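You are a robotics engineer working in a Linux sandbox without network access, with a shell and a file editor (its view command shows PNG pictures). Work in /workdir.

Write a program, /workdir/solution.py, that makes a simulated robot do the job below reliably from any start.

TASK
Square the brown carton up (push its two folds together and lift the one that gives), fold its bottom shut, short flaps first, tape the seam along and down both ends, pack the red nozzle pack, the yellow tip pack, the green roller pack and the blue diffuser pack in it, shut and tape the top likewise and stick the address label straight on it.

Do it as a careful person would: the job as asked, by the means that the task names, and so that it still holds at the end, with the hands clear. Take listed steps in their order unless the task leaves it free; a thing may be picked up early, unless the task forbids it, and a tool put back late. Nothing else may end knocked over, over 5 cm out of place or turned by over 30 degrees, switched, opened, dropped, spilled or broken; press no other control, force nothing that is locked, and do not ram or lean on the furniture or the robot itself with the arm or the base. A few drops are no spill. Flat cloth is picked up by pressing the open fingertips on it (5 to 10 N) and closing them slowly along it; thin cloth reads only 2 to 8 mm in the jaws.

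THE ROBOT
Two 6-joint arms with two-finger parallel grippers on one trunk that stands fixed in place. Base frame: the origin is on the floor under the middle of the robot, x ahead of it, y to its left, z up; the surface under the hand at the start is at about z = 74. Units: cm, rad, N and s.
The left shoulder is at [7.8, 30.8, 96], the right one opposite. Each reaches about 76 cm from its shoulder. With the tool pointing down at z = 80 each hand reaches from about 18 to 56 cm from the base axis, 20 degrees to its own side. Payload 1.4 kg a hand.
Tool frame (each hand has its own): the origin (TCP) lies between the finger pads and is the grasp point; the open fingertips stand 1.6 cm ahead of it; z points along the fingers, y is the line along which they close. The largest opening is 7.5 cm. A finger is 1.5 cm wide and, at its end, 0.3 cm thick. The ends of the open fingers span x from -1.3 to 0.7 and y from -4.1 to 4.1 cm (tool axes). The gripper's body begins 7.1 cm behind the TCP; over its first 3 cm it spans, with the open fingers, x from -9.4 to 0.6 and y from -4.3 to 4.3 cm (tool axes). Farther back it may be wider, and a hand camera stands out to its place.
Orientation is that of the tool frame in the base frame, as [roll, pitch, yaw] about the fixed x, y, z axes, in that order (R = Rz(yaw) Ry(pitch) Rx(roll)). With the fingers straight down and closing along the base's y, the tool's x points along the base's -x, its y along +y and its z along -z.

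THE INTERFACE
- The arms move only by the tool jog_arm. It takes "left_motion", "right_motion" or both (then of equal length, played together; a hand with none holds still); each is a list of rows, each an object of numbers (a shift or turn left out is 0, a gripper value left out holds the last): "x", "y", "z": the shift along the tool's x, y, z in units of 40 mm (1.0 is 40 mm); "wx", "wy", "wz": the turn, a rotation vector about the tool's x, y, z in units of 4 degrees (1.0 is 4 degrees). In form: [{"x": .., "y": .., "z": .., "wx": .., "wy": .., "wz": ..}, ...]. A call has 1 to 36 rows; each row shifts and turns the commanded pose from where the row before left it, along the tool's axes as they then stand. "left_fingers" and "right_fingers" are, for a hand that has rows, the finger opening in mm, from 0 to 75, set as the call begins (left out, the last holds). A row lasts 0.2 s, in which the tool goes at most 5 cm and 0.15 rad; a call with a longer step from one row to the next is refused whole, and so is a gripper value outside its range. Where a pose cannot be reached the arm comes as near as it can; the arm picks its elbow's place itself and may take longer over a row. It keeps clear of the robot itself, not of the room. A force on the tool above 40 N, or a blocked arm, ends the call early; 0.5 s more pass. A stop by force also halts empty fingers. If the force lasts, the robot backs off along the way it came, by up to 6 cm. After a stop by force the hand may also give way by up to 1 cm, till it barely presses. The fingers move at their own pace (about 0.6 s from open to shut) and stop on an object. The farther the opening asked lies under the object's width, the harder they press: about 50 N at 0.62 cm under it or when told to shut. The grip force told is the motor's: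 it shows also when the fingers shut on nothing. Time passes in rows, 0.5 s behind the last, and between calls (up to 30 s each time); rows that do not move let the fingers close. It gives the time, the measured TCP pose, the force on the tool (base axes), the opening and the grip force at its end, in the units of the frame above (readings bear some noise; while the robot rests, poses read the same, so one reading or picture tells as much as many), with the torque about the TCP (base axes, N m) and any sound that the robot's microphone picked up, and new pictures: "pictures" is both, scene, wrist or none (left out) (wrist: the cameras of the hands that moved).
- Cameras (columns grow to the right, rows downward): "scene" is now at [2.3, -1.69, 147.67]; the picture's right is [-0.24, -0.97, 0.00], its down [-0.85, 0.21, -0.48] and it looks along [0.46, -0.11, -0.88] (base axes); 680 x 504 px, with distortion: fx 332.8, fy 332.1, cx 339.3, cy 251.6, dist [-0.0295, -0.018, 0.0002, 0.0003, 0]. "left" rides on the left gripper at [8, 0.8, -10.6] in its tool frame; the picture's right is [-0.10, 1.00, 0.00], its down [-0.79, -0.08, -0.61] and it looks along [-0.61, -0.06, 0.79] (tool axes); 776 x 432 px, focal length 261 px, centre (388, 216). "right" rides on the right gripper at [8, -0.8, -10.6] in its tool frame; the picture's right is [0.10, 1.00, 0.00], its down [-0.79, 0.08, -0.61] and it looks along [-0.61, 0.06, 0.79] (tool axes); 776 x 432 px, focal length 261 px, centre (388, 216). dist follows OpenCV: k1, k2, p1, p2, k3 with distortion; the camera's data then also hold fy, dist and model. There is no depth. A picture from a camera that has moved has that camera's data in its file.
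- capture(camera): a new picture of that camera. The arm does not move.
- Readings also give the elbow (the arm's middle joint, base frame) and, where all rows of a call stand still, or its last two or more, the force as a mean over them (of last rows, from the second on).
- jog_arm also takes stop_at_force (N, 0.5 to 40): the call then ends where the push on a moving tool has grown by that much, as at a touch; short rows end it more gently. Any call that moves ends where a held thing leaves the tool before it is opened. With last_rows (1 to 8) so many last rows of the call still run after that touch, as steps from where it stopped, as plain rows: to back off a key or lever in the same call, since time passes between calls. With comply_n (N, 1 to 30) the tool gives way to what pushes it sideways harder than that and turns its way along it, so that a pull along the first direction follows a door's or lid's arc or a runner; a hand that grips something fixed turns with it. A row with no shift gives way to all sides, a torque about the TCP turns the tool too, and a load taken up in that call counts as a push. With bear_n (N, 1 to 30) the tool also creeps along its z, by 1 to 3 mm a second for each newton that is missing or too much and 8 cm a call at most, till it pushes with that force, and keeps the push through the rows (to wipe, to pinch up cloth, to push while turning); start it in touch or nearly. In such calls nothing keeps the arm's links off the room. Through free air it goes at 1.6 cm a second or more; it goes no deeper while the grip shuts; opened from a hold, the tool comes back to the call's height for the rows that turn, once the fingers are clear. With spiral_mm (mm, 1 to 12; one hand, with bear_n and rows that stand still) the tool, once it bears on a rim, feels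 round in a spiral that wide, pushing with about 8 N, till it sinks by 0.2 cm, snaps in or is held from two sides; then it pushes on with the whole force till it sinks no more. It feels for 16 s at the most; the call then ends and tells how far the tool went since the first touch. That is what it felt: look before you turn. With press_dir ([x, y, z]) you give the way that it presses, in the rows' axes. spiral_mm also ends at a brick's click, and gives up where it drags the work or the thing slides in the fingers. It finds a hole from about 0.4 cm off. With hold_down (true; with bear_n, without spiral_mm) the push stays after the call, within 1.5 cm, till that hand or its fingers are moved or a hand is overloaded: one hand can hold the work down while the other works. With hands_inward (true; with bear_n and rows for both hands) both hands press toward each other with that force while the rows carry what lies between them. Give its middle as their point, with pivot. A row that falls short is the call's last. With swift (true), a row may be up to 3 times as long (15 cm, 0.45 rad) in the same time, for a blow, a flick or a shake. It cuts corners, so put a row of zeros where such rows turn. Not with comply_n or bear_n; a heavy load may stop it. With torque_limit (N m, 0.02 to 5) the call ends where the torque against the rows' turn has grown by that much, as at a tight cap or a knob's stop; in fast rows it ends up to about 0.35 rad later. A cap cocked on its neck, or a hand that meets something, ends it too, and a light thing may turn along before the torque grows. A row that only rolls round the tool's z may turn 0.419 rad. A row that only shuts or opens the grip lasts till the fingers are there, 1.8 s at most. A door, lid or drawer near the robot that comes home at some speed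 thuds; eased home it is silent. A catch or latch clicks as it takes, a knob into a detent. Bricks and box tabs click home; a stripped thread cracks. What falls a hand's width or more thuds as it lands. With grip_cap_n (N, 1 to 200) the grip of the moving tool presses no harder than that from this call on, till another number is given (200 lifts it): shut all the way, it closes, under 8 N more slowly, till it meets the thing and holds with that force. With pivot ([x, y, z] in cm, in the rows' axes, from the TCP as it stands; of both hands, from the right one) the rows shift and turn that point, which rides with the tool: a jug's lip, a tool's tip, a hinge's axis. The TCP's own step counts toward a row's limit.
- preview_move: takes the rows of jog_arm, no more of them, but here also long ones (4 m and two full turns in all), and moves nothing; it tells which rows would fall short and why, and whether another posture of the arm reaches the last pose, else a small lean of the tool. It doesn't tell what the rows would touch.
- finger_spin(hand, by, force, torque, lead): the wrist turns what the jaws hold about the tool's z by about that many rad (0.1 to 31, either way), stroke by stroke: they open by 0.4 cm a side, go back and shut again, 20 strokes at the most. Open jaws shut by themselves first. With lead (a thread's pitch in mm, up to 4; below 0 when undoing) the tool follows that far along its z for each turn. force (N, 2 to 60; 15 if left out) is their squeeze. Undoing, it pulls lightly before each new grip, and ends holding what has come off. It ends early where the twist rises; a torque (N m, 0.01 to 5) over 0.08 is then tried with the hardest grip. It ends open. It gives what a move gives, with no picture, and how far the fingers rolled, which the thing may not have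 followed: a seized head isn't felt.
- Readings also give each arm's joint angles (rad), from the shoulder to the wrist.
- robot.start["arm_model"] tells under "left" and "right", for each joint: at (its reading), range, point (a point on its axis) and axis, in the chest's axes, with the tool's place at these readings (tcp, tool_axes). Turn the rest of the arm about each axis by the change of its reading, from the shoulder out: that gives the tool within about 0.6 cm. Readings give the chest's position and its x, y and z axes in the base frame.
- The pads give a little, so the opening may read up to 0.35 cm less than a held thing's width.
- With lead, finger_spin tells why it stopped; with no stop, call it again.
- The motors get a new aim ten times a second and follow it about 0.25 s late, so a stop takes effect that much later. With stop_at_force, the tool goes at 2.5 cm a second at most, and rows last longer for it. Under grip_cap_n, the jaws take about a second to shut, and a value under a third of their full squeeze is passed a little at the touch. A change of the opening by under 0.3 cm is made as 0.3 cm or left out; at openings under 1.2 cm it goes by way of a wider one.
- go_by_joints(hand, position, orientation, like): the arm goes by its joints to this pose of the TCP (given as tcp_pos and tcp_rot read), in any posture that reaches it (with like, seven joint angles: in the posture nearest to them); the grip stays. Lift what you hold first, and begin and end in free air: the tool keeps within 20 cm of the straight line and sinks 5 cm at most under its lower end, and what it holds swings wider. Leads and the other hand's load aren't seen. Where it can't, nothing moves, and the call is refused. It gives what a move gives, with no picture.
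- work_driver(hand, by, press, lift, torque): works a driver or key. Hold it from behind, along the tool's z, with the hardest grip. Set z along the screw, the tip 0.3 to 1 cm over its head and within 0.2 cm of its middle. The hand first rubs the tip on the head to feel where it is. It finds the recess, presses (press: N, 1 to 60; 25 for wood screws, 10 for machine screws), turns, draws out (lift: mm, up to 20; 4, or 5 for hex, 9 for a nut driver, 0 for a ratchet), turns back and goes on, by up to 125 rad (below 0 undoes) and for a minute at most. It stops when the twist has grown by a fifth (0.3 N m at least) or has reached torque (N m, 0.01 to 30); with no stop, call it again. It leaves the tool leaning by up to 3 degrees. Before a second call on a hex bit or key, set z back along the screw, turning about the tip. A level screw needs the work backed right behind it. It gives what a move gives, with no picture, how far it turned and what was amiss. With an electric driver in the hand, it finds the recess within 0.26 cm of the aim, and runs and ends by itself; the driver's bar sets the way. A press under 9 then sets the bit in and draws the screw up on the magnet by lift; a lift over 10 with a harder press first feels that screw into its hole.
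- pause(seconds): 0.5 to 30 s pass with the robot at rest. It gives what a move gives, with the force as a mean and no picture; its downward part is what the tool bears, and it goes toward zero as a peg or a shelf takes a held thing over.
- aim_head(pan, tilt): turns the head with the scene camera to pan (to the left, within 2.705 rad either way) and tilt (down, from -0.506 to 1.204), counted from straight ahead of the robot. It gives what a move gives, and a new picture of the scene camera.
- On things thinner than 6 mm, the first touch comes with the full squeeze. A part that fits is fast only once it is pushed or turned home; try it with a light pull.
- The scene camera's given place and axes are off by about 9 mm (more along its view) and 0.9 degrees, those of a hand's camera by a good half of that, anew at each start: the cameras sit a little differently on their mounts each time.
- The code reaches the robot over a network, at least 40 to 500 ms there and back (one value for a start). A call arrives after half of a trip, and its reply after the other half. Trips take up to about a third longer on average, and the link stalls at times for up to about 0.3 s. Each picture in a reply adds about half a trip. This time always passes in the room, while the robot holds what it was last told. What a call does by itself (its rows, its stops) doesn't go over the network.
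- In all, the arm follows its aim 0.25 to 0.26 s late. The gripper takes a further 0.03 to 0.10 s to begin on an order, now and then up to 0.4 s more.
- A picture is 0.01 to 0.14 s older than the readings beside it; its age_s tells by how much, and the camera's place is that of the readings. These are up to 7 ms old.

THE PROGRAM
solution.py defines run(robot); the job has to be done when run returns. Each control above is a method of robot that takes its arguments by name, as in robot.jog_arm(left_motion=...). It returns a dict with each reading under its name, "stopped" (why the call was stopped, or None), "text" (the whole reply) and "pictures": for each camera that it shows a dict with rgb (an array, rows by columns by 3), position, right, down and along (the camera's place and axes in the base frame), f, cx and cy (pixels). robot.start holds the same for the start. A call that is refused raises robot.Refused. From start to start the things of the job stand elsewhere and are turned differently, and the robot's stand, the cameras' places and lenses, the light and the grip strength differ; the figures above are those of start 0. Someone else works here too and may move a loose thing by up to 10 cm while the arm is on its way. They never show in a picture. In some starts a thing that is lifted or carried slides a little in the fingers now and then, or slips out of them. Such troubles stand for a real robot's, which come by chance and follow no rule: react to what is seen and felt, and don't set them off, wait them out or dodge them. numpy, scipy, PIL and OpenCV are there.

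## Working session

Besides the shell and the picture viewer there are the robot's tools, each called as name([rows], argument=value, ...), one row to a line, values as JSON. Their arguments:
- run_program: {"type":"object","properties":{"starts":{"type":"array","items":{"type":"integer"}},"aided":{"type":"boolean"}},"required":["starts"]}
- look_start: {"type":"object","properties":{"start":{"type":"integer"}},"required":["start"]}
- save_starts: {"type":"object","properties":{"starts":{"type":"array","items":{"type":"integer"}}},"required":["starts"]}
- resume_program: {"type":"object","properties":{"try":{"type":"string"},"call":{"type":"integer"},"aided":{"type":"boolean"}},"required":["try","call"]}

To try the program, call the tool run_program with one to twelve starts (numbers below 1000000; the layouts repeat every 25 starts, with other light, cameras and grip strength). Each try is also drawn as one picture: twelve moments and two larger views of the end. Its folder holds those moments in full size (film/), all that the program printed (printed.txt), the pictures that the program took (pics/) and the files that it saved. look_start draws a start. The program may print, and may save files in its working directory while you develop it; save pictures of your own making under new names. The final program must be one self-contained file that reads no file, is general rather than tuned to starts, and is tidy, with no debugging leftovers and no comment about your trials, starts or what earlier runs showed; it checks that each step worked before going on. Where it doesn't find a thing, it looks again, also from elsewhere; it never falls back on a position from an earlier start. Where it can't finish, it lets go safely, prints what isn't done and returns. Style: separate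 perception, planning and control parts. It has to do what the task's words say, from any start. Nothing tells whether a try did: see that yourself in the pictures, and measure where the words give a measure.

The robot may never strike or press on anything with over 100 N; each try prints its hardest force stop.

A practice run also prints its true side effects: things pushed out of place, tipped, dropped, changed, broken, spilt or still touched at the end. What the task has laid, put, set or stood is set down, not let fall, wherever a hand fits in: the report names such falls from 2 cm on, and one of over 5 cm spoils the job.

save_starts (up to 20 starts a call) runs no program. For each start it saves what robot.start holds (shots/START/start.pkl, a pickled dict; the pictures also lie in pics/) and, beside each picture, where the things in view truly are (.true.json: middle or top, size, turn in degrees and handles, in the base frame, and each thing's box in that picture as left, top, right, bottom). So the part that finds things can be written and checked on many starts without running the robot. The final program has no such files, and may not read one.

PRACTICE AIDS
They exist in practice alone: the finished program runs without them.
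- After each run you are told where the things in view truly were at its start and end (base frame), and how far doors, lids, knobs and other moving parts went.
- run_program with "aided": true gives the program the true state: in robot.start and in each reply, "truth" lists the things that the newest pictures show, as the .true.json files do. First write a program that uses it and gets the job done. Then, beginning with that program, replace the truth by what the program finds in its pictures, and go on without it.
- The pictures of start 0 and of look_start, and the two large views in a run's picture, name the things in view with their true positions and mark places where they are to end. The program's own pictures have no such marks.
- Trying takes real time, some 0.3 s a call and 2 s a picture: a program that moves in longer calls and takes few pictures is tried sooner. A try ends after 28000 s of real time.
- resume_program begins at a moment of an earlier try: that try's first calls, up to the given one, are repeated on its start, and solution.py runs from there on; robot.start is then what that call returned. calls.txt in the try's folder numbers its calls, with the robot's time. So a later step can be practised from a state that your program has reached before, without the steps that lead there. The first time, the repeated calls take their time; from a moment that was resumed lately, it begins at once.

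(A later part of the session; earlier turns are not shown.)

```bash
cd /workdir; awk '/STEP 3/,/STEP 5/' runs/091_start5/trace.txt | cut -c1-200 | head -150
```

```text
=== STEP 3 folding its bottom shut at call 74
--- attempt fold_short_flaps at call 74
#75 196 move<travel<approach<pinch_short_flaps L[44.8 14.2 97.6] F[-5 0 -1] g0.0 R[43.1 -17.6 97.7] F[-1 -1 0] g0.0
#76 196 picture<scene<find<see_carton PIC
    find_carton  [43.8 -1.6  0.4  3.3 -2.3  0.5 -4. ] misfit 0.03 seen 0.97
#77 200 move<pinch_short_flaps<fold_short_flaps<fold L[45.7 6.9 95. ] F[2 6 14] g0.0 R[44.6 -9.7 95. ] F[-5 -9 13] g0.0 | C=[36.2 -1.4 86.6],-85,t90 | rB=62 | lB=44 | th=78 | bB=-18 | fB=-8
#78 203 move<pinch_short_flaps<fold_short_flaps<fold L[46. 9.8 102.2] F[-4 1 -2] g0.0 R[44.3 -12.7 101.8] F[0 0 -2] g0.0 | rB=30 | lB=20 | bB=-8 | fB=-2
#79 203 picture<scene<find<see_carton PIC
    find_carton  [ 43.7  -1.3   3.3  11.3   6.3  -5.5 -31. ] misfit 0.04 seen 0.93
#80 206 move<travel<approach<fold_braced L[42.9 14. 98.1] F[-4 0 -2] g0.0 R[44.6 -16.6 90.8] F[-2 0 0] g0.0
#81 206 picture<scene<find<see_carton PIC
    find_carton  [43.8 -1.7  1.6  9.4  8.1 -5.  -7.8] misfit 0.07 seen 0.94
#82 208 move<fold_braced<fold_short_flaps<fold L[42.9 10.8 98.4] F[-3 0 -1] g0.0 R[44.3 -13.2 91.1] F[-1 0 0] g0.0 | C=[36.2 -0.1 86.6],-82,t90
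#83 210 move<fold_braced<fold_short_flaps<fold L[43. 8.6 97.9] F[-2 5 0] g0.0 R[44. -12.5 91. ] F[2 -5 0] g0.0 | C=[36.5 0.3 86.7],-81,t90 | lB=35
#84 212 move<fold_braced<fold_short_flaps<fold L[43.2 6.8 96.5] F[0 4 7] g0.0 R[44.2 -12.8 91. ] F[-4 -3 -1] g0.0 | C=[36.5 -0.2 86.6],-81,t90 | lB=53 | fB=-6 | th=83
#85 213 move<fold_braced<fold_short_flaps<fold L[43.3 5.6 94. ] F[0 1 4] g0.0 R[44.2 -13.1 90.8] F[0 -1 0] g0.0 | C=[36.1 -0.7 86.6],-83,t90 | lB=82 | th=87 | fB=-2
#86 214 move<fold_braced<fold_short_flaps<fold L[43.3 5.5 92.1] F[0 0 3] g0.0 R[44.4 -13.3 90.8] F[1 0 1] g0.0 | lB=104
#87 215 move<fold_braced<fold_short_flaps<fold L[42.3 5.8 90.9] F[-1 0 3] g0.0 R[44.4 -13.2 90.8] F[0 -1 0] g0.0 | lB=117
#88 222 pause<fold_braced<fold_short_flaps<fold
#89 224 move<fold_braced<fold_short_flaps<fold L[43.1 11.4 97.9] F[2 0 -1] g0.0 R[44.5 -16.8 90.7] F[0 0 0] g0.0 | lB=69
#90 224 picture<scene<find<see_carton PIC
    find_carton  [44.  -0.2  6.6  5.9 14.8 -4.9 -2.2] misfit 0.02 seen 0.96
#91 226 move<travel<approach<pinch_short_flaps L[42.2 15.7 97.5] F[-2 0 0] g0.0 R[45.9 -16.3 97.6] F[-1 -1 -1] g0.0
#92 227 move<settle<approach<pinch_short_flaps R[45.8 -15.9 97.6] F[-3 0 -2] g0.0
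#93 227 picture<scene<find<see_carton PIC
    find_carton  [44.1 -0.3  6.3  8.3 15.7 -4.6 -1.9] misfit 0.03 seen 0.96
#94 231 move<pinch_short_flaps<fold_short_flaps<fold L[43. 6.1 91.6] F[2 -1 3] g0.0 R[44.8 -6.1 92.4] F[-1 0 3] g0.0 | C=[36.1 0. 86.6],-83,t90 | rB=98 | lB=109
#95 232 move<pinch_short_flaps<fold_short_flaps<fold L[43.1 6.5 89.9] F[-2 -1 2] g0.0 R[44.9 -6.4 90.3] F[2 2 3] g0.0 | rB=122 | lB=125
#96 233 move<pinch_short_flaps<fold_short_flaps<fold L[42.8 7.7 88.1] F[1 -3 2] g0.0 R[44.8 -7.7 88.4] F[0 2 1] g0.0 | rB=146 | lB=146
#97 234 move<settle<pinch_short_flaps<fold_short_flaps L[43. 7.5 88. ] F[-1 -1 1] g0.0
#98 234 move<settle<pinch_short_flaps<fold_short_flaps L[43.2 7.5 88. ] F[-1 -2 1] g0.0
#99 250 pause<pinch_short_flaps<fold_short_flaps<fold
#100 254 move<pinch_short_flaps<fold_short_flaps<fold L[42.6 13.8 98.2] F[1 -1 0] g0.0 R[45.6 -14.3 98.3] F[-2 0 -1] g0.0 | lB=88 | rB=89
#101 254 picture<scene<find<see_carton PIC
    find_carton  [44.   0.5  6.6 90.  92.6 -4.4 -2.4] misfit 0.02 seen 0.96
--- attempt fold_braced at call 101
#102 262 move<travel<approach<squeeze_along L[42.6 15.8 87.3] F[-1 0 0] g0.0 R[46. -14.8 87.3] F[-7 0 1] g0.0
#103 262 picture<scene<find<see_carton PIC
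    find_carton  [43.9  0.4  6.5 90.6 96.  -5.  -1.4] misfit 0.02 seen 0.96
#104 264 move<squeeze_along<shift_box<fold_braced L[43. 12.7 87.6] F[-3 5 -1] g0.0 R[45.5 -11.5 87.4] F[2 -5 -1] g0.0
#105 265 move<squeeze_along<shift_box<fold_braced L[44.3 9.1 87.6] F[-5 5 -1] g0.0 R[44.1 -15.1 87.1] F[6 -4 -2] g0.0 | C=[36. -3.1 86.7],-89,t90 | th=91
#106 267 move<squeeze_along<shift_box<fold_braced L[44.6 12.3 87.3] F[-6 -1 0] g0.0 R[44. -18.5 87.5] F[-2 0 0] g0.0
#107 267 picture<scene<find<see_carton PIC
    find_carton  [44.  -3.2  1.7 90.  90.  -5.2 -1.3] misfit 0.02 seen 0.97
#108 275 move<travel<approach<fold_braced L[30.4 -0.6 99.6] F[0 -1 2] g0.0 R[53.3 -6.1 101.4] F[0 0 1] g0.0
#109 277 move<travel<approach<fold_braced L[31.9 -3.2 91.1] F[2 -1 1] g0.0 R[54. -3.1 98.8] F[-1 1 0] g0.0
#110 277 move<settle<approach<fold_braced L[32. -3.2 90.7] F[0 0 0] g0.0 R[54.4 -3.2 98.3] F[-5 -2 0] g0.0
#111 277 picture<scene<find<see_carton PIC
    find_carton  [44.  -3.  -0.2 90.3 94.2 -4.2 -3. ] misfit 0.01 seen 0.73
#112 280 move<fold_braced<fold L[34.3 -3. 90.9] F[-5 2 0] g0.0 R[51.9 -3.4 98.4] F[5 1 2] g0.0 | C=[35.5 -3.1 86.6],-90,t90 | bB=6 | fB=2
#113 281 move<fold_braced<fold L[34.5 -3. 90.9] F[-8 3 0] g0.0 R[49.4 -3.6 97.7] F[0 -2 0] g0.0 | bB=25
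#114 283 move<fold_braced<fold L[34.4 -3. 91. ] F[-4 1 1] g0.0 R[47.5 -3.7 96.5] F[5 0 5] g0.0 | bB=41
#115 285 move<fold_braced<fold L[34.4 -3.1 90.9] F[-3 0 0] g0.0 R[47.7 -3.6 95.7] F[1 0 6] g0.0 | bB=45
#116 286 move<fold_braced<fold L[34.3 -3.1 90.9] F[-4 0 0] g0.0 R[47.8 -3.6 95.4] F[1 -1 9] g0.0
#117 286 move<fold_braced<fold L[34.2 -3.2 90.9] F[-2 1 2] g0.0 R[48. -3.7 94.9] F[4 1 10] g0.0
#118 288 move<fold_braced<fold L[34. -3.2 90.9] F[0 0 0] g0.0 R[49.9 -3.2 96.3] F[1 1 2] g0.0 STOPPED stopped in row 2 (right hand): the arm was blocked; the commanded pose is now the measured one | b
TROUBLE a move was stopped: stopped in row 2 (right hand): the arm was blocked; the commanded pose is now the measured one @ send < <genexpr>
#119 289 move<free_hands<fold L[34.1 -3.2 90.9] F[0 0 0] g0.0 R[49.7 -3.3 96.2] F[2 -1 2] g0.0
#120 297 move<travel<park<free_hands L[21.6 49.4 98.1] F[3 2 1] g0.0 R[19.1 -50.7 100.4] F[2 -2 3] g0.0 | C=[34.6 -3. 86.6],-93,t90
#121 298 move<travel<park<free_hands L[20.1 50.1 97.9] F[0 -1 1] g0.0 R[19. -50.6 100.3] F[0 -1 1] g0.0
#122 298 picture<scene<find<see_things PIC
    find_gun  [ 56.7 -42.5  14.6] misfit 0.02 seen 0.95
    find_label  [67.  13.4 -8.9] misfit 0.01 seen 0.99
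#123 298 picture<scene<find<see_things PIC
    find_pack red (38.9,20.9,84)(8.0, 5.4, 3.0) misfit 0.01 seen 0.93
    find_pack yellow (40.6,38.1,95)(6.2, 4.2, 2.8) misfit 0.03 seen 0.89
    find_pack green (55.4,28.2,99)(4.6, 4.6, 3.2) misfit 0.03 seen 0.86
    find_pack blue (50.6,37.3,92)(7.2, 3.6, 3.0) misfit 0.05 seen 0.84
#124 298 picture<scene<find<see_carton PIC
    find_carton  [ 42.5  -3.7  -3.5  97.7  98.3  25.7 -30.4] misfit 0.02 seen 0.97
#125 305 move<travel<approach<fold_braced L[30.6 -2.6 90.7] F[0 1 1] g0.0 R[51. -5.1 96.6] F[-1 -2 0] g0.0 | bB=24
#126 306 move<settle<approach<fold_braced R[52.8 -4.6 97.9] F[-3 -1 0] g0.0
#127 307 move<settle<approach<fold_braced R[52.9 -4.6 97.8] F[6 2 2] g0.0
#128 308 move<settle<approach<fold_braced R[52.9 -4.8 98.2] F[3 1 0] g0.0
#129 308 picture<scene<find<see_carton PIC
    find_carton  [42.5 -3.5 -4.2 82.3 82.8 25.6  0.9] misfit 0.01 seen 0.71
#130 311 move<fold_braced<fold L[33.2 -2.7 90.9] F[-2 1 1] g0.0 R[48.1 -5. 96.1] F[3 0 1] g0.0 | bB=33
#131 313 move<fold_braced<fold L[33.4 -2.7 90.9] F[-6 2 0] g0.0 R[45.8 -4.9 97. ] F[6 0 3] g0.0 | bB=45
#132 315 move<fold_braced<fold L[34.4 -2.6 91.7] F[1 -3 1] g0.0 R[38.4 -6.2 90.9] F[1 0 0] g0.0 | C=[35.5 -3.7 86.6],-114,t90 | fB=-2 | bB=41 | th=88
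#133 317 move<fold_braced<fold L[33.5 -2.8 90.9] F[1 1 0] g0.0 R[39.5 -6.6 88.7] F[0 0 0] g0.0
#134 318 move<fold_braced<fold L[33.5 -2.8 90.8] F[0 0 0] g0.0 R[38.4 -7.5 87.2] F[-3 -2 -1] g0.0 | C=[34.7 -4.7 86.6],-116,t90 | rB=97
#135 325 pause<fold_braced<fold
#136 328 move<fold_braced<fold L[31.9 -2.8 90.6] F[1 -1 0] g0.0 R[49. -4.9 96.5] F[4 2 1] g0.0 | C=[38.7 -3.4 86.6],-118,t90 | lB=83 | rB=89
#137 328 picture<scene<find<see_carton PIC
    find_carton  [ 45.5  -7.6 -29.4 120.7  90.   63.7  -3.6] misfit 0.01 seen 0.77
--- attempt fold_braced at call 137
#138 335 move<travel<approach<squeeze_along L[52.7 6.1 87.2] F[-8 2 0] g0.0 R[35.5 -21.9 87.2] F[1 -1 0] g0.0
#139 336 move<settle<approach<squeeze_along R[37.1 -21.2 86.9] F[0 -1 0] g0.0
#140 336 move<settle<approach<squeeze_along R[38.1 -21.2 86.9] F[-4 1 0] g0.0
#141 336 picture<scene<find<see_carton PIC
    find_carton  [ 45.4  -7.6 -28.9  99.3  92.6  39.8  -2. ] misfit 0.01 seen 0.97
#142 339 move<squeeze_along<shift_box<fold_braced L[50.1 2.4 87.4] F[4 2 0] g0.0 R[37.9 -18.8 87.5] F[-3 -3 -1] g0.0 | C=[37.9 -4.6 86.7],-117,t90
#143 342 move<squeeze_along<shift_box<fold_braced L[43.5 8.8 87.4] F[4 6 1] g0.0 R[41.7 -15.4 87.3] F[1 -6 1] g0.0 | C=[35.8 -2.6 86.6],-93,t90
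#144 344 move<squeeze_along<shift_box<fold_braced L[43.2 12.4 87. ] F[0 -1 1] g0.0 R[42.4 -19.1 86.5] F[-2 2 1] g0.0
#145 344 picture<scene<find<see_carton PIC
    find_carton  [43.7 -3.3 -3.  92.3 89.9 55.1 -3.7] misfit 0.02 seen 0.96
#146 351 move<travel<approach<fold_braced L[32.3 -2.1 98.1] F[-2 2 -1] g0.0 R[52.7 -4.8 90.4] F[-3 -1 4] g0.0 | bB=50
#147 352 move<settle<approach<fold_braced L[32.1 -2.3 98.4] F[-1 1 -1] g0.0 R[53.9 -4.8 89.7] F[-2 -1 1] g0.0 | bB=45
#148 353 move<settle<approach<fold_braced R[54.2 -4.7 90.2] F[-1 0 0] g0.0 | bB=41
#149 354 move<settle<approach<fold_braced R[54.5 -4.5 90.4] F[2 0 0] g0.0
#150 354 picture<scene<find<see_carton PIC
    find_carton  [43.4 -3.1 -3.7 91.5 91.5 54.   0. ] misfit 0.01 seen 0.55
#151 357 move<fold_braced<fold L[34.1 -2.3 98.3] F[-4 1 1] g0.0 R[50.9 -5. 89.9] F[7 -1 2] g0.0 | C=[33.9 -2. 86.6],-98,t90 | fB=8 | bB=50
#152 358 move<fold_braced<fold L[35.2 -2.2 98. ] F[-7 2 2] g0.0 R[50.2 -5. 90.2] F[9 0 2] g0.0 | fB=23
#153 360 move<fold_braced<fold L[36.6 -2.4 96.8] F[-8 1 5] g0.0 R[49.9 -4.9 90.2] F[5 -1 1] g0.0 | C=[33.6 -1.6 86.6],-101,t90 | fB=44 | lB=87
#154 361 move<fold_braced<fold L[37.5 -2.6 95.3] F[-4 0 7] g0.0 R[49.9 -4.9 90.3] F[4 0 1] g0.0 | fB=70
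#155 363 move<fold_braced<fold L[37.8 -2.7 93.8] F[-3 0 11] g0.0 R[50.1 -5. 90.3] F[3 0 1] g0.0 | fB=90
#156 363 move<fold_braced<fold L[37.8 -2.8 93.7] F[-5 3 11] g0.0 R[50.2 -5. 90.3] F[3 0 3] g0.0
#157 365 move<fold_braced<fold L[37.8 -2.8 93.7] F[-3 2 14] g0.0 R[50.2 -5. 90.3] F[3 0 1] g0.0
#158 371 pause<fold_braced<fold
#159 374 move<fold_braced<fold L[32.8 -2.2 97.8] F[3 -3 0] g0.0 R[51.6 -5. 89.5] F[-1 0 1] g0.0 | C=[34.4 -1.5 86.6],-103,t90 | fB=53 | bB=44
#160 374 picture<scene<find<see_carton PIC
    find_carton  [ 41.9  -3.2 -12.6  90.6  89.7  55.9  54.5] misfit 0.01 seen 0.59
=== STEP 4 taping its bottom at call 160
--- attempt tape at call 160
#161 382 move<travel<approach<squeeze_along L[45.3 12. 87. ] F[-5 1 0] g0.0 R[35.2 -18.6 86.4] F[-1 0 1] g0.0
#162 383 move<settle<approach<squeeze_along R[36.7 -17.7 86.3] F[-1 0 -2] g0.0
#163 383 move<settle<approach<squeeze_along R[37.3 -17.4 86.5] F[0 0 1] g0.0
#164 383 picture<scene<find<see_carton PIC
    find_carton  [ 41.8  -3.3 -13.5  90.   96.8  43.1  66.1] misfit 0.02 seen 0.95
#165 386 move<squeeze_along<shift_box<tape L[44.4 8.3 87.5] F[-5 3 -1] g0.0 R[35.9 -14.4 87.1] F[0 -4 -2] g0.0
#166 392 move<squeeze_along<shift_box<tape L[33.8 0.1 87.5] F[-3 4 1] g0.0 R[53. -14.5 86.4] F[3 -4 2] g0.0 | C=[40.5 -12. 86.6],-32,t90
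#167 394 move<squeeze_along<shift_box<tape L[30.5 1. 87. ] F[3 -1 0] g0.0 R[54.2 -14.9 84.9] F[-4 2 1] g0.0 | C=[40. -11.7 86.6],-32,t90
#168 394 picture<scene<find<see_carton PIC
    find_carton  [44.2 -5.5 58.9 94.3 94.5 42.2 53.3] misfit 0.01 seen 0.91
#169 404 move<travel<reach_for_gun<tow_gun cpu4 L[20. 49.7 98. ] F[1 1 0] g0.0 R[41.6 -48.5 82.5] F[0 0 0] g0.0
#170 405 move<settle<reach_for_gun<tow_gun R[43. -47.7 82.4] F[-1 0 0] g6.0
#171 406 move<settle<reach_for_gun<tow_gun R[44.1 -47.6 82.1] F[-5 2 0] g6.0
#172 406 picture<scene<reach_for_gun<tow_gun PIC
#173 407 move<tow_gun<take_gun<tape R[44.3 -47.9 77.6] F[-1 1 1] g6.0
#174 409 move<grip<tow_gun<take_gun R[44.5 -47.9 77.7] F[2 -1 1] g2.2 | gun=[56.8 -42.1 77. ],18,t1
#175 413 move<tow_gun<take_gun<tape R[46.3 -48. 78.1] F[-3 -1 2] g2.2 | gun=[53.6 -36.4 77.1],51,t2
#176 414 move<settle<tow_gun<take_gun R[47.3 -46.6 77.6] F[-2 -1 5] g2.2 | gun=[54.1 -34.9 76.9],53,t0
#177 415 move<settle<tow_gun<take_gun R[47.5 -46.5 77.6] F[2 -4 8] g2.2
#178 416 move<settle<tow_gun<take_gun R[47.5 -46.5 77.6] F[2 -4 9] g2.2
#179 417 move<tow_gun<take_gun<tape R[46.2 -47.2 77.7] F[0 1 0] g2.2 | gun=[53.2 -35.2 76.9],54,t0
#180 419 move<grip<tow_gun<take_gun R[44.9 -47.5 77.7] F[0 0 0] g5.0
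#181 420 move<tow_gun<take_gun<tape R[44.8 -47.1 82.3] F[-4 0 0] g5.0
#182 425 move<travel<park<tow_gun R[19. -50.6 100.2] F[1 -1 1] g0.0
#183 425 picture<scene<find<see_gun PIC
    find_gun  [ 53.  -35.3  53.1] misfit 0.03 seen 0.94
#184 429 move<travel<reach_for_gun<take_gun R[48.2 -42. 82.8] F[-1 1 0] g0.0
#185 430 move<settle<reach_for_gun<take_gun R[49.9 -41. 82.8] F[0 0 0] g6.0 | carton leaflet=[88.4 -24.9 87.3],-90,t0
#186 431 move<settle<reach_for_gun<take_gun R[50.8 -40.9 83.2] F[0 0 0] g6.0
#187 431 picture<scene<reach_for_gun<take_gun PIC
#188 433 move<take_gun<tape R[50.4 -41.1 76. ] F[1 0 0] g6.0
#189 435 move<grip<take_gun<tape R[50.6 -41.2 76.1] F[2 0 1] g2.2 | gun=[52.3 -34.6 76.9],56,t1
#190 437 move<take_gun<tape R[49.2 -41.5 83.8] F[5 -2 -6] g2.2 | gun=[50.8 -35. 84.2],57,t4
#191 437 picture<scene<find<see_carton PIC
    find_carton  [44.5 -5.6 59.5 90.2 90.6 43.5 61.7] misfit 0.03 seen 0.95
```

```bash
cd /workdir; sed -n 300,460p src/e_job.py
```

```text
        self.arms.move(together([hands(angle) for angle in [*range(start, 114, 10), 117, 122, 128, OVERBEND]]), step=1.2, turn=3.0)
        self.bench.form = tube_form(88.0)
        self.arms.pause(20.0)
        back = [hands(angle, radius, 0.0)["right"] for angle, radius in ((120, 15), (105, 15), (95, 15.3), (85, 15.5), (75, 16), (65, 18.5))]
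        self.arms.move({"right": back}, step=1.4)

    # --- Moving the box ---

    def carry_tube(self, way):
        arms = self.arms
        self.approach({"right": PARKED["right"], "left": way[0]}, {"left": FULL_OPENING})
        entered, lifted, nipped = (arms.lagging("left", pose) for pose in way[1:4])
        arms.move({"left": entered}, step=1.2)
        arms.move({"left": lifted}, fingers={"left": 2.5})
        try:
            arms.move({"left": nipped}, fingers={"left": 0.0}, wait=3, grip_cap_n=200.0)
            arms.move({"left": way[4:-1]}, step=1.2)
        finally:
            arms.grip("left", FULL_OPENING)
        arms.move({"left": way[-1]}, step=1.6)

    def squeeze_along(self, frames, holds, easing=()):
        """Leads the box through frames between two fingertips; through the last frames the squeeze eases by factors."""
        arms = self.arms

        def hands(frame, gap, effort=0.0):
            return {side: squeeze_pose(side, frame, holds[side], gap, self.squeeze * effort) for side in SIDES}

        self.approach(hands(frames[0], STAND_OFF))
        arms.move(together([hands(frames[0], 0.0), hands(frames[0], 0.0, 1.0)]), step=1.1)
        left, right = (arms.point(side, finger_edge(INWARD[side])) for side in SIDES)
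        gap = float(np.clip((left - right) @ frames[0].R @ LEFT / 2 - HALF_LENGTH, -1.0, 1.0))
        efforts = [1.0] * (len(frames) - len(easing)) + list(easing)
        arms.move(together([hands(frame, gap, effort) for frame, effort in zip(frames, efforts)]), step=1.1, turn=3.3)
        arms.move(together([hands(frames[-1], gap), hands(frames[-1], STAND_OFF)]), step=1.2)

    def shift_box(self, goal, distance=2.0, angle=6.0):
        bench = self.bench
        for _ in range(4):
            if alike(bench.carton, goal, distance, angle):
                return
            if not bench.form.floppy:
                beyond = Pose(goal.p, between(bench.carton, goal, 1.06).R)
                place, *way = expect(plan_shift(bench.carton, beyond, bench.form, bench.blocks("carton")), "the box cannot be shifted")
                self.squeeze_along(*way)
            else:
                place = goal
                self.carry_tube(expect(plan_carrying(bench.carton, goal, False, bench.blocks("carton")), "the tube cannot be shifted"))
            self.see_carton(near=place)
        expect(alike(bench.carton, goal, 2 * distance, 2 * angle), "the box does not come to its place")

    def roll_box(self, plan, roll, form, face, behind=0.0):
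        """Rolls the box forward by a plan into a form that shows a face on top; its middle ends that far behind the station."""
        bench = self.bench
        way = plan() if alike(bench.carton, self.station, 16.0, 25.0) else None
        if not way:
            self.shift_box(self.station)
            way = expect(plan(), "the box cannot be rolled")
        before = bench.form, bench.carton
        try:
            roll(way)
        except Trouble:
            self.free_hands()
        try:
            angles = self.see_carton(form, shifted(self.station, -AHEAD * behind))
            expect(top_face(self.eyes.scene(), bench.solid()) == face and min(angles, default=0) > -22.0, "the box has not rolled")
        except Trouble:
            bench.form, bench.carton = before
            raise

    def roll_squeezed(self, grip, ahead, *outcome):
        """Rolls the box between two fingertips that hold it at grip (x, z), onto the face that lies that far ahead of them."""
        bench = self.bench

        def plan():
            start = Pose(spot(bench.carton, grip[0], 0, grip[1]), bench.carton.R)
            return plan_roll(start, self.station, ahead, bench.solid(), bench.blocks("carton"))

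        self.squeeze = FIRM_SQUEEZE
        self.roll_box(plan, lambda way: self.squeeze_along(*way, easing=(0.7, 0.45, 0.2)), *outcome)

    def stand_bottom_up(self):
        bench = self.bench
        self.square_up()
        self.roll_box(lambda: plan_carrying(bench.carton, self.station, True, bench.blocks("carton")), self.carry_tube, standing_form(BOTTOM_UP), "open")

    def lay_over(self):
        self.roll_squeezed((0.0, 11.5), HALF_WIDTH, LYING, "plain", 11.5 - BOTTOM_UP / 2)

    def stand_upright(self):
        self.roll_squeezed((11.5 - BOTTOM_UP / 2, HALF_WIDTH), BOTTOM_UP - 11.5, standing_form(UPRIGHT), "open")

    # --- The flaps ---

    def pinch_short_flaps(self, top):
        """Folds both short flaps at once, far past level so that they stay down. Returns those that do not give."""
        self.shift_box(self.station, 3.0, 10.0)
        arms, box = self.arms, self.bench.carton
        self.approach(pincer_poses(box, top, -30))
        for angles in ((0, 20, 40, 60, 80, 100), (120,), (OVERFOLD,)):
            arms.move(together([pincer_poses(box, top, angle, 3.5 * min(angle / 50, 1)) for angle in angles]), step=1.2)
            goals = pincer_poses(box, top, angles[-1])
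            stuck = [flap for flap in SHORT_FLAPS if arms.point(flap.side)[2] > spot(goals[flap.side], *TIP)[2] + 1.2]
            if stuck:
                arms.move({flap.side: [arms.pose(flap.side), shifted(arms.pose(flap.side), box.R @ flap.out * 3.0 + UP * 7.0)] for flap in SHORT_FLAPS}, step=1.3)
                self.see_carton()
                return stuck
        arms.settle(goals)
        arms.pause(15.0)
        arms.move(together([pincer_poses(box, top, angle) for angle in (120, 100, 80, 60, 30, -10)]), step=1.6, turn=5.0)
        self.see_carton(standing_form(top, len(SHORT_FLAPS)))
        return []

    def fold_short_flaps(self, top):
        for _ in range(3):
            stuck = self.pinch_short_flaps(top)
            if not stuck:
                return
            self.fold_braced(stuck[0], top)
        raise Trouble("the short flaps do not stay down")

    def fold_braced(self, flap, top):
        """Leads a fingertip along a flap's arc, a little ahead of the angle that it feels, while the other hand braces the box."""
        self.shift_box(self.station, 3.0, 10.0)
        arms, box, side = self.arms, self.bench.carton, flap.side

        def beyond(hand):
            """How far a fingertip lies outside its wall, as the box was seen."""
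            return (arms.point(hand) - box.p) @ box.R @ flap.out * (1 if hand == side else -1) - flap.half - 0.8

        self.approach(braced_poses(box, flap, top, 0, back=(2.5, 2.5)))
        arms.move(braced_poses(box, flap, top, 0, 1.0), step=0.8)
        touched, braced = np.clip([beyond(side), beyond(other(side))], -1.5, 1.5)
        angle, effort, given = 0.0, 1.0, 0.0
        for _ in range(10):
            goal = min(angle + 20.0, 90.0)
            arms.move(braced_poses(box, flap, top, goal, effort, (touched - given, braced)), step=0.8)
            given = beyond(other(side)) - braced if goal < 75.0 else given
            felt = 6.0 + math.degrees(math.atan2(touched - given - beyond(side), arms.point(side)[2] - TABLE - top - flap.rise))
            effort = min(effort + 0.2 * (felt < goal - 10.0), 1.8)
            angle = max(felt, angle + 4.0)
            if goal == 90.0:
                break
        arms.move(braced_poses(box, flap, top, goal, 1.5, (touched - given, braced)), step=0.8)
        folded = arms.point(side)[2] < TABLE + top + 2.0 and touched - given - beyond(side) > 3.5
        arms.pause(6.0 if folded else 0.5)
        away = [braced_poses(box, flap, top, angle, 0.0, (touched - given + back, 2.5 + given)) for angle, back in ((72, 0), (52, 0), (32, 0), (20, 2.5))]
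        arms.move(together(away), step=1.6, turn=5.0)
        self.see_carton(standing_form(top, FLAPS.index(flap) + folded) if flap in LONG_FLAPS else None)
        expect(folded, f"the {flap.name} flap is not folded")

    def fold(self, top):
        self.attempt(self.fold_short_flaps, top)
        for flap in LONG_FLAPS:
            self.attempt(self.fold_braced, flap, top)

    # --- The tape ---

    def see_gun(self):
        found = self.eyes.find({"gun": lambda view: find_gun(view, self.bench.table)})
        self.bench.gun = on_table(*expect(found, "the tape gun is not found")["gun"])
```

```bash
cd /workdir; cat src/c_poses.py | sed -n 1,330p
```

```text
# --- The flat carton ---

# A fingertip that presses on something flat: where (in that thing's frame) and how the hand leans.
Press = namedtuple("Press", "point lean swing camera")
LEANS = tuple(itertools.product((25, 35, 45, 55, 62, 68), (0, -30, 30), (-1, 1)))


def press_pose(side, frame, press, height=0.0, force=None):
    point = spot(frame, *press.point) + UP * height
    pose = placing(point, leaning(azimuth_from(side, point) + press.swing, press.lean, press.camera), finger_edge(-press.camera))
    return pose if force is None else bearing(side, pose, (point, force))


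def plan_press(side, frames, points, blocks, table, touched=()):
    """How a fingertip can press on one of the points of a flat thing all along its frames."""
    def rate(press):
        if not all(within(table, spot(frame, *press.point), 2.5) for frame in frames):
            return -1.0
        poses = [press_pose(side, frame, press) for frame in frames] + [press_pose(side, frames[0], press, 3.0)]
        return fitness(side, poses, hand_balls(side, 0.0), blocks, touched)

    return best_of([Press(point, *lean) for point in points for lean in LEANS], rate,
                   lambda press: 0.001 * (abs(press.lean - 35) + abs(press.swing)) + 0.01 * (press.camera != INWARD[side])
                   + 0.01 * points.index(press.point))


def plan_pull(pack, blocks, table):
    """Frames and a press by which a fingertip, hooked over a pack's far edge, draws it nearer; None if there are none."""
    for side in sorted(SIDES, key=lambda side: norm(pack.p - SHOULDER[side])):
        for swing in (0, 25, -25):
            away = rot_z(azimuth_from(side, pack.p) + swing) @ AHEAD
            frames = sweep(pack, shifted(pack, -3.5 * away), 3)
            edge = 0.5 / np.abs(pack.R.T @ away / pack.size).max()
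            if min(gap_between(block_on(frame, pack.size), blocks) for frame in frames[1:]) > 0.5:
                press = plan_press(side, frames, [tuple(pack.R.T @ away * (edge + 1.3) + UP * (pack.size[2] - 0.4))], blocks, table)
                if press:
                    return frames, {side: press}
    return None


def sweep(start, goal, count=5):
    return [between(start, goal, t) for t in np.linspace(0, 1, count)]


def plan_drag(start, goal, blocks, table):
    """Frames and two presses that drag the flat carton to a goal, or as far towards it as one go allows; None if none do."""
    points = {"left": [(x, y, 1.1) for y in (5, 8, 0) for x in (0, -4, 4, 9, -9)],
              "right": [(x, y, 1.3) for y in (-19, -15, -23) for x in (0, -4, 4, 9, -9)]}
    for part in (1.0, 0.6, 0.35):
        frames = sweep(start, between(start, goal, part))
        presses = {side: plan_press(side, frames, points[side], blocks, table) for side in SIDES}
        if all(presses.values()) and all(ball_clearance(*[arm_balls(side, press_pose(side, frame, presses[side]), hand_balls(side, 0.0))
                                                          for side in SIDES]) > 2.0 for frame in frames):
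            return frames, presses
    return None


FORK_OPENING, OVERBEND, NEAREST_TUBE = 0.5, 133.0, 39.5
BRACING_TIP, FORK_TIP = finger_edge(1), finger_edge(-1, FORK_OPENING)


def bracing_pose(carton, point, angle=0.0, force=np.zeros(3)):
    """The left fingertip at the fold that stays down; it leans and then backs away as the short walls pass an angle."""
    point = point + carton.R @ LEFT * max(0.0, 9.2 * math.tan(math.radians(max(angle - 90, 0))) - 5.0)
    pose = placing(point, leaning(yaw_of(carton.R) - 65, np.interp(angle, (30, 105), (28, 58)), -1), BRACING_TIP)
    return bearing("left", pose, (point, force))


def fork_pose(carton, point, force=np.zeros(3)):
    """The right fingertips, a little apart, at the fold that gives."""
    return bearing("right", placing(point, leaning(yaw_of(carton.R) + 65, 40, 1), FORK_TIP), (point, force))


def fold_arc(angle, radius=SHORT_WALL):
    """How far the fold that gives has come, in the carton's frame, when the short walls stand at an angle."""
    return vec(0.0, SHORT_WALL - radius * cos(angle), radius * sin(angle) - 0.5)


def plan_squaring_place(carton, station, blocks, table, bother):
    """Where the flat carton is best squared: where it lies, unless a place by the station is worth the bother."""
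    def rate(frame):
        braced, giving = spot(frame, 0, FOLD_BRACED, 0), spot(frame, 0, FOLD_GIVING, 0)
        along = frame.R @ LEFT
        if not within(table, [braced + 3 * along, giving - 3 * along, frame.p], 6.0):
            return -1.0
        swept = min(gap_between(flat_block(f), blocks) for f in sweep(carton, frame)[1:]) - min(gap_between(flat_block(carton), blocks), 1.5)
        left = [bracing_pose(frame, braced + 0.5 * UP, angle) for angle in (0, 105, OVERBEND)]
        right = [fork_pose(frame, giving - 3.5 * along)] + [fork_pose(frame, giving + frame.R @ fold_arc(angle)) for angle in (60, OVERBEND)]
        return min(0.05 + swept / 10, (frame.p[0] - NEAREST_TUBE) / 20, fitness("left", left, hand_balls("left", 0.0), blocks), fitness("right", right, hand_balls("right", FORK_OPENING), blocks))

    def cost(frame):
        offset = frame.p - station.p + 7.0 * LEFT
        return 0.008 * norm(offset * vec(1, 0.7, 0)) + 0.003 * abs(yaw_of(frame.R) + 3) + bother * (frame is not carton)

    places = [on_table(station.p[0] + x, station.p[1] + y, yaw) for x in range(-6, 5, 2) for y in range(-11, 6, 2) for yaw in (-15, -3, 9)]
    return best_of([carton] + places, rate, cost)


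# --- Carrying the open tube, which a squeeze would shear, by one of its long bottom flaps ---

# How the left hand nips a flap: from where, how far left of its middle, how far it bends the flap out at first, and
# whether it is the flap that lies on top and then stands at the back (1) or the other one (-1).
Nip = namedtuple("Nip", "azimuth along bend wall")
NIP_DEPTH = 2.3
LYING_NIPS = [Nip(*values, 1) for values in itertools.product(range(-70, -34, 5), (3.5, 4.5), (20, 26, 32))]
STANDING_NIPS = [Nip(*values, 0, -1) for values in itertools.product(range(-50, 11, 10), (0, 3))]


def tube_frame(place, roll):
    """The middle of the tube, rolled so far about the edge over which it comes to stand on a place."""
    R = place.R @ rot_y(roll)
    return Pose(spot(place, -HALF_WIDTH, 0, 0) + R @ vec(-HALF_TUBE, 0, HALF_WIDTH), R)


def nip_pose(frame, nip, bend=0.0, lift=None, back=0.0):
    """The hand on the flap when that is bent out by an angle; till the jaws shut, the flap may be lifted less than that."""
    hinge = spot(frame, FLAP - HALF_TUBE, nip.along, nip.wall * LONG_FLAPS[0].half)
    point = hinge - frame.R @ rot_y(bend if lift is None else lift) @ AHEAD * (FLAP - NIP_DEPTH + back)
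    return Pose(point, frame.R @ rot_y(bend) @ leaning(nip.azimuth, 90, 1))


def plan_carrying(start, end, lying, blocks):
    """The left hand's way that stands the tube on a place, or None; a tube that lies is drawn near while it is low and then
    tipped up. The first pose is before the flap and the second round it; the jaws are shut from the fourth to the last but one."""
    if lying:
        drawn = sweep(Pose(spot(start, HALF_TUBE + HALF_WIDTH, 0, 0), start.R), end)
        frames = [tube_frame(drawn[min(roll // 10, 4)], roll) for roll in range(0, 91, 10)]
    else:
        frames = [shifted(tube_frame(place, 90), UP * height) for place, height in zip(sweep(start, end), (0, 1, 1, 1, 0))]
    solid = Block(*frames[0], vec(HALF_TUBE, HALF_LENGTH, HALF_WIDTH))
    short_walls = [Block(spot(frames[0], 0, way * HALF_LENGTH, 0), frames[0].R, vec(HALF_TUBE, 0.3, HALF_WIDTH)) for way in (-1, 1)]

    def way(nip):
        taking = [nip_pose(frames[0], nip, nip.bend, nip.bend * lift, back) for lift, back in ((0, 5.5), (0, 0), (0.5, 0))]
        carrying = [shifted(nip_pose(frame, nip, nip.bend * max(1 - k / 3, 0)), -0.4 * UP) for k, frame in enumerate(frames)]
        return taking + carrying + [placing(*nip_pose(frames[-1], nip, -12, 0, 5.5), 3.0 * UP)]

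    def rate(nip):
        poses, hand = way(nip), hand_balls("left", FULL_OPENING)
        return min(0.5 * fitness("left", poses[1:2], hand * vec(1, 1, 1, 1.5), short_walls, [solid]) + 0.075,
                   fitness("left", poses[:2] + poses[3:], hand, [*blocks, *ROBOT_BLOCKS]))

    nip = best_of(LYING_NIPS if lying else STANDING_NIPS, rate, lambda nip: 0.001 * (nip.along + nip.bend - nip.azimuth))
    return nip and way(nip)


# --- Squeezing the box between two fingertips; a frame then stands for the point between them ---

Hold = namedtuple("Hold", "pitch lean")
LEVEL_HOLDS = tuple(Hold(pitch, lean) for pitch in range(-30, 100, 10) for lean in (24, 30, 40, 50, 60))
ROLLING_HOLDS = tuple(Hold(pitch, lean) for pitch in range(50, 95, 5) for lean in (35, 45, 55))
LIGHT_SQUEEZE, FIRM_SQUEEZE, STAND_OFF = 5.5, 8.0, 2.8


def squeeze_pose(side, frame, hold, gap=0.0, force=0.0):
    forward, inward = rot_y(-hold.pitch), INWARD[side] * LEFT
    R = tool_axes(forward @ -UP * cos(hold.lean) + inward * sin(hold.lean), forward @ -AHEAD)
    point = frame.p - frame.R @ inward * (HALF_LENGTH + gap)
    pose = placing(point, frame.R @ R, finger_edge(INWARD[side]))
    return bearing(side, pose, (point, frame.R @ inward * force + 0.5 * UP)) if force else pose


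def plan_holds(frames, holds, carton, blocks, least=0.0):
    """For both hands, a hold that lasts through the frames; None if there is none."""
    def rate(side, hold):
        hand = hand_balls(side, 0.0)
        poses = [squeeze_pose(side, frame, hold) for frame in frames[1::2]] + [squeeze_pose(side, frames[k], hold, STAND_OFF) for k in (0, -1)]
        commands = [squeeze_pose(side, frame, hold, 0.0, FIRM_SQUEEZE) for frame in frames[::2]]
        return min(reach_margin(side, *commands), 0.03 + fitness(side, [squeeze_pose(side, frames[0], hold)], hand, [], [carton]),
                   fitness(side, poses, hand, [*blocks, *ROBOT_BLOCKS])) - least

    chosen = {side: best_of(holds, functools.partial(rate, side), lambda hold: 0.0006 * abs(hold.lean - 43)) for side in SIDES}
    return chosen if all(chosen.values()) else None


def plan_shift(box, goal, form, blocks):
    """Where the box can be slid and turned to, the goal or part of the way, with the frames and holds for it; or None."""
    for part, (aside, least) in itertools.product((1.0, 0.6, 0.35), ((0.0, 0.04), (-4.5, 0.04), (0.0, 0.0), (-4.5, 0.0))):
        place = between(box, goal, part)
        frames = [Pose(spot(frame, aside, 0, form.firm), frame.R) for frame in sweep(box, place)]
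        holds = plan_holds(frames, LEVEL_HOLDS, form.solid(box), blocks, least)
        if holds:
            return place, frames, holds
    return None


def plan_roll(start, end, ahead, carton, blocks):
    """Frames and holds that roll the box forward onto the face that lies ahead of the grip; None if none do."""
    high = start.p[2] - TABLE

    def edge(angle):
        return rot_y(angle) @ vec(ahead, 0, -high)

    def landed(angle):
        return Pose(spot(end, -high, 0, 0) - end.R @ edge(angle), end.R)

    for turn in (90, 85, 80, 75, 70):
        frames = [start]
        for t in np.linspace(0, 1, 7):
            p, R = between(start, landed(turn), t)
            frames.append(Pose(vec(*p[:2], TABLE + 1.5 - edge(turn * t)[2]), R @ rot_y(turn * t)))
        frames += [Pose(landed(angle).p - UP * sink, end.R @ rot_y(turn)) for angle, sink in ((turn, 0), (45 + turn / 2, 0.3), (90, 0.3))]
        holds = plan_holds(frames, ROLLING_HOLDS, carton, blocks, 0.03)
        if holds:
            return frames, holds
    return None


# --- The flaps ---

OVERFOLD = 143.0


def flap_tip(flap, top, angle, radius, back=0.0):
    """Where a fingertip lies on a flap that stands at an angle, in the box's frame."""
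    return flap.out * (flap.half - radius * sin(angle) + 0.8 * cos(angle) + back) + UP * (top + flap.rise + radius * cos(angle) + 0.4 * sin(angle))


def contact_pose(side, box, point, axes, force):
    """The command under which a fingertip at a point exerts a force; all is given in the box's frame."""
    return bearing(side, placing(spot(box, *point), box.R @ axes), (spot(box, *point), box.R @ force))


def short_flap_axes(side, angle):
    return pointing(np.interp(angle, (60, 130), (40, 24)), INWARD[side] * 90)


def pincer_poses(box, top, angle, force=0.0):
    """Both hands, each on its short flap."""
    return {flap.side: contact_pose(flap.side, box, flap_tip(flap, top, angle, 6.0), short_flap_axes(flap.side, angle),
                                    -force * (flap.out * cos(angle) + UP * sin(angle))) for flap in SHORT_FLAPS}


def braced_poses(box, flap, top, angle, effort=0.0, back=(0.0, 0.0)):
    """One hand on a flap and the other against the opposite wall; each may stand back from there."""
    side, m = flap.side, INWARD[flap.side]
    if flap in SHORT_FLAPS:
        aside, folding, bracing = np.zeros(3), short_flap_axes(side, angle), short_flap_axes(other(side), 0)
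    else:
        aside, folding, bracing = LEFT * 0.5 * m, pointing(45, m * 55), pointing(55, -35) if side == "right" else pointing(50, 75)
    way = np.interp(angle, (0, 15, 75, 90), (10, 15, 70, 90))
    force = effort * np.interp(angle, (0, 15, 30, 45), (2.5, 4.8, 6.0, 6.6))
    tip = flap_tip(flap, top, angle, np.interp(angle, (45, 90), (5.6, 5.0)), back[0]) + aside
    wall = -flap.out * (flap.half + 0.8 + back[1]) + UP * (top + flap.rise - 1.8) - aside
    return {side: contact_pose(side, box, tip, folding, -force * (flap.out * cos(way) + UP * sin(way))),
            other(side): contact_pose(other(side), box, wall, bracing, force * flap.out * cos(way))}


def straddle_pose(box, height, force=0.0):
    """The open left hand with one fingertip on each long flap."""
    point = spot(box, 0, 3.0, height)
    return bearing("left", placing(point, box.R @ pointing(40, -90)), (point, -UP * force))


# --- The packs ---

# Where a pack goes in the box: the hand's place across and along, its lean and pitch, and how far off its middle the pack is held.
Slot = namedtuple("Slot", "across along lean pitch overhang")
SLOTS = {"red": Slot(-2.7, -1.8, -7, 12, 2.4), "yellow": Slot(3.6, -6.0, 12, 34, -1.2),
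         "green": Slot(-2.9, -6.2, -7, 34, -0.6), "blue": Slot(4.0, -1.8, 12, 12, 2.0)}
GRIP_HEIGHT, BOX_FLOOR, HOVER = 2.4, 0.7, 5.0

# How a pack is taken: the hand's azimuth as seen from the pack, its pitch, how far off its middle the pack is held, and
# by how much the jaws turn the pack as they shut.
Pick = namedtuple("Pick", "azimuth pitch overhang skew", defaults=[0])


def pick_pose(pack, pick, height=0.0):
    way = pack.R @ rot_z(pick.azimuth + pick.skew)
    return Pose(pack.p + way @ vec(pick.overhang, 0, GRIP_HEIGHT + height), way @ pointing(pick.pitch))


def picks_of(pack, overhang, skews=(0,)):
    length, width, _ = pack.size
    overhang = float(np.clip(overhang, 1.5 - length / 2, length / 2 - 1.5))
    return [Pick(azimuth, pitch, overhang, skew) for azimuth in range(0, 360, 90 if length < 5.5 else 180)
            for pitch in (6, 12, 20, 27, 34, 40, 45) for skew in skews if (width + 2 * sin(abs(skew))) / cos(skew) < 6.5]


def pick_fitness(side, pack, pick, blocks):
    return fitness(side, [pick_pose(pack, pick), pick_pose(pack, pick, HOVER)], hand_balls(side, FULL_OPENING), blocks)


def plan_pick(name, pack, blocks, least=0.0):
    """How the left hand takes a pack so that it will lie level in its slot, or None."""
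    slot = SLOTS[name]
    picks = [pick for pick in picks_of(pack, slot.overhang) if abs(pick.pitch - slot.pitch) <= 22]
    return best_of(picks, lambda pick: pick_fitness("left", pack, pick, blocks) - least, lambda pick: 0.006 * abs(pick.pitch - slot.pitch))


def plan_set_aside(side, name, pack, blocks, needed, table, standing, margin):
    """A pick and a free place for a pack, outside the needed room, from which the left hand can pack it later; or None."""
    def rate(option):
        pick, place = option
        solid, straight = pack_block(place), pick._replace(skew=0)
        if not within(table, corners(solid), margin) or reach_margin(side, pick_pose(place, straight)) < 0.02:
            return -1.0
        room = min(gap_between(solid, needed) + 2.8 - margin, gap_between(solid, blocks) - margin)
        if room < 0 or not plan_pick(name, place, [*blocks, *standing], 0.04):
            return -1.0
        return min(0.08 + room / 25, usable[pick], pick_fitness(side, place, straight, blocks))

    usable = {pick: pick_fitness(side, pack, pick, blocks) - 0.02 for pick in picks_of(pack, 0.0, (0, 14, -14, 27, -27, 38, -38))}
    picks = sorted((pick for pick in usable if usable[pick] > 0), key=lambda pick: 0.002 * abs(pick.pitch - 25) + 0.005 * abs(pick.skew) - usable[pick])
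    options = [(pick, Pack(*on_table(x, y, azimuth - pick.azimuth), pack.size)) for pick in picks[:3] for azimuth in (-90, -45, 0, 45)
               for x in np.arange(26.0, 66.0, 2.5) for y in np.arange(-10.0, 45.0, 2.5)]
    return best_of(options, rate, lambda option: 0.0012 * norm(option[1].p - vec(42, 38, TABLE)) + 0.003 * abs(option[0].skew))


def packing_way(box, slot):
    """The left hand's poses from above the open box down to a slot."""
    def at(across, along, height, lean, pitch):
        return Pose(spot(box, across, along, height), box.R @ rot_y(-lean) @ pointing(pitch, -90))
    low = BOX_FLOOR + GRIP_HEIGHT
    return [at(0, -5.6, 22.0, 6, 38), at(0, -6.1, 11.5, 3, 36), at(slot.across, slot.along - 0.2, low + 3.5, slot.lean, slot.pitch),
            at(slot.across, slot.along, low, slot.lean, slot.pitch)]


def plan_station(blocks, table):
    """Where the box stands while it is folded and packed."""
    def rate(box):
        poses = {"left": [pose for slot in SLOTS.values() for pose in packing_way(box, slot)], "right": []}
        for top in (BOTTOM_UP, UPRIGHT):
            steps = [braced_poses(box, flap, top, *step) for flap in FLAPS for step in ((0, 0, (2.5, 2.5)), (45, 1), (90, 1))]
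            for side in SIDES:
                poses[side] += [step[side] for step in steps + [pincer_poses(box, top, OVERFOLD, 3.5)]]
        return min(0.06 + edge_distance(table, corners(box_block(box, 0))) / 25, 0.04 + gap_between(block_on(box, (26, 24, 1)), blocks) / 25,
                   *(0.04 + fitness(side, poses[side], hand_balls(side, 0.0), blocks) for side in SIDES))
```

```bash
cd /workdir; for f in runs/0[6-9]*/trace.txt; do n=$(grep -c "bB=\(8[5-9]\|9[0-9]\)" $f); [ $n -gt 0 ] && echo $f $n; done; cat src/a_geometry.py | sed -n 1,175p
```

```text
runs/075_start3/trace.txt 3
runs/080_start3/trace.txt 1
runs/081_start3/trace.txt 1
runs/082_start3/trace.txt 1
runs/091_start0/trace.txt 2
runs/091_start5/trace.txt 1
runs/091_start7/trace.txt 1
import contextlib
import functools
import itertools
import math
import re
from collections import namedtuple

import cv2
import numpy as np
from scipy import optimize
from scipy.spatial.transform import Rotation

# =====================================================================================================================
# Geometry: frames, the arms' kinematics and the sizes of the things. Lengths are in cm, angles in degrees unless said.
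# =====================================================================================================================

AHEAD, LEFT, UP = np.eye(3)
TABLE = 74.0
SIDES = ("left", "right")
INWARD = {"left": -1.0, "right": 1.0}

Pose = namedtuple("Pose", "p R")
Block = namedtuple("Block", "centre R half")


def vec(*values):
    return np.array(values, float)


def norm(v):
    return float(np.linalg.norm(v))


def unit(v):
    return np.asarray(v, float) / norm(v)


def sin(angle):
    return math.sin(math.radians(angle))


def cos(angle):
    return math.cos(math.radians(angle))


def wrap(angle, period=360.0):
    return (angle + period / 2) % period - period / 2


def rot_x(angle):
    c, s = cos(angle), sin(angle)
    return np.array([[1, 0, 0], [0, c, -s], [0, s, c]])


def rot_y(angle):
    c, s = cos(angle), sin(angle)
    return np.array([[c, 0, s], [0, 1, 0], [-s, 0, c]])


def rot_z(angle):
    c, s = cos(angle), sin(angle)
    return np.array([[c, -s, 0], [s, c, 0], [0, 0, 1]])


def turn_of(R):
    """The rotation vector (rad) of a rotation matrix."""
    return cv2.Rodrigues(np.asarray(R, float))[0].ravel()


def turned_by(w):
    """The rotation matrix of a rotation vector (rad)."""
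    return cv2.Rodrigues(np.asarray(w, float))[0]


def angle_between(Ra, Rb):
    return math.degrees(math.acos(np.clip((np.trace(Ra.T @ Rb) - 1) / 2, -1, 1)))


def pointing(pitch, yaw=0.0, roll=0.0):
    """Tool axes with the fingers down, then leaning forward by pitch and to the left by roll, then turned by yaw."""
    return rot_z(yaw) @ rot_x(roll) @ rot_y(-pitch) @ np.diag([-1.0, 1.0, -1.0])


def tool_axes(z, x):
    """Tool axes with the fingers along z and the camera's side towards x."""
    z = unit(z)
    x = unit(x - z * np.dot(x, z))
    return np.column_stack([x, np.cross(z, x), z])


def leaning(azimuth, lean, camera):
    """Tool axes with one finger above the other, leaning towards an azimuth, and the camera to the left (1) or right (-1)."""
    return tool_axes(rot_z(azimuth) @ vec(sin(lean), 0, -cos(lean)), rot_z(azimuth) @ LEFT * camera)


TIP = vec(0.0, 0.0, 1.6)
FINGER_THICKNESS, FULL_OPENING = 0.3, 7.5


def finger_edge(sign, opening=0.0):
    """The outer edge of one fingertip, in tool axes."""
    return TIP + LEFT * sign * (opening / 2 + FINGER_THICKNESS)


def placing(point, R, offset=TIP):
    """The tool pose that puts a point of the hand (offset, in tool axes) on a point of the room."""
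    return Pose(point - R @ offset, R)


def shifted(pose, shift):
    return Pose(pose.p + shift, pose.R)


def between(a, b, t):
    return Pose(a.p + (b.p - a.p) * t, a.R @ turned_by(turn_of(a.R.T @ b.R) * t))


# An arm's links, its joints' limits (rad) and their stiffness (N m / rad).
SHOULDER = {side: vec(6.01, -30.0 * INWARD[side], 96.02) for side in SIDES}
SHOULDER_OUT, UPPER_ARM, FOREARM, FOREARM_BEND, WRIST_LINK, HAND_LINK, HAND_CRANK = 2.0, 26.4, 25.225, 0.24, 7.39, 16.64, 4.4
JOINT_LOW = vec(-2.583, -1.536, 0.035, -1.536, 0.035, -2.059)
JOINT_HIGH = vec(3.019, 2.059, 3.054, 1.536, 3.107, 2.059)
JOINT_STIFFNESS = vec(80, 80, 80, 10, 10, 10)
CAMERA_HEAD = vec(8.3, 0.8, -11.2)
STAND_FRONT, STAND_TOP = 16.0, 85.5


def solve_joints(side, pose):
    """The joint angles for a tool pose, and by how much (rad) the tightest joint stays within its limits."""
    m = INWARD[side]
    wrist = pose.p - HAND_LINK * pose.R[:, 2] - HAND_CRANK * pose.R[:, 0] - SHOULDER[side]
    pan = math.atan2(wrist[1], wrist[0])
    local = rot_z(-math.degrees(pan)) @ pose.R
    bend = math.asin(min(1.0, max(-1.0, -local[1, 2])))
    pitch = (math.atan2(local[0, 2], local[2, 2]) + 1.0) % (2 * math.pi) - 1.0
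    roll = math.atan2(local[1, 0], local[1, 1])
    out = math.hypot(wrist[0], wrist[1]) - SHOULDER_OUT - WRIST_LINK * math.sin(pitch)
    high = wrist[2] - WRIST_LINK * math.cos(pitch)
    span = math.hypot(out, high)
    elbow = math.acos(min(1.0, max(-1.0, (span ** 2 - UPPER_ARM ** 2 - FOREARM ** 2) / (2 * UPPER_ARM * FOREARM))))
    lift = math.atan2(out, high) - math.atan2(FOREARM * math.sin(elbow), UPPER_ARM + FOREARM * math.cos(elbow))
    q = vec(m * pan, lift, elbow + FOREARM_BEND, pitch - lift - elbow - FOREARM_BEND, math.pi / 2 + m * bend, m * roll)
    return q, min((q - JOINT_LOW).min(), (JOINT_HIGH - q).min(), (UPPER_ARM + FOREARM - span) / 12.0)


def arm_chain(side, q):
    """For joint angles: the places and axes of the six joints, and the tool pose."""
    m = INWARD[side]
    plane = rot_z(math.degrees(m * q[0]))
    pitch = q[1] + q[2] + q[3]
    places = [SHOULDER[side], SHOULDER[side] + SHOULDER_OUT * plane[:, 0]]
    for length, angle in ((UPPER_ARM, q[1]), (FOREARM, q[1] + q[2] - FOREARM_BEND), (WRIST_LINK, pitch)):
        places.append(places[-1] + length * (math.sin(angle) * plane[:, 0] + math.cos(angle) * UP))
    wrist = plane @ rot_y(math.degrees(pitch))
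    R = wrist @ rot_x(math.degrees(m * (q[4] - math.pi / 2))) @ rot_z(math.degrees(m * q[5]))
    axes = [m * UP, plane[:, 1], plane[:, 1], plane[:, 1], m * wrist[:, 0], m * R[:, 2]]
    tool = Pose(places[4] + HAND_LINK * R[:, 2] + HAND_CRANK * R[:, 0], R)
    return np.array(places + [places[4]]), np.array(axes), tool


def reach_margin(side, *poses):
    """How well the arm reaches all these poses, with its camera clear of the stand and the table; below zero it cannot."""
    least = np.inf
    for pose in poses:
        x, _, z = pose.p + pose.R @ (CAMERA_HEAD * vec(1, -INWARD[side], 1))
        room = min(math.hypot(max(x - STAND_FRONT, 0), max(z - STAND_TOP, 0)) - 3.0, z - TABLE - 3.5)
        least = min(least, solve_joints(side, pose)[1], room / 12.0)
    return least


def within_reach(side, pose):
    """The pose itself, or the one that the arm comes to with its joints held just within their limits."""
    q, margin = solve_joints(side, pose)
    if margin > 0.01:
        return pose
```

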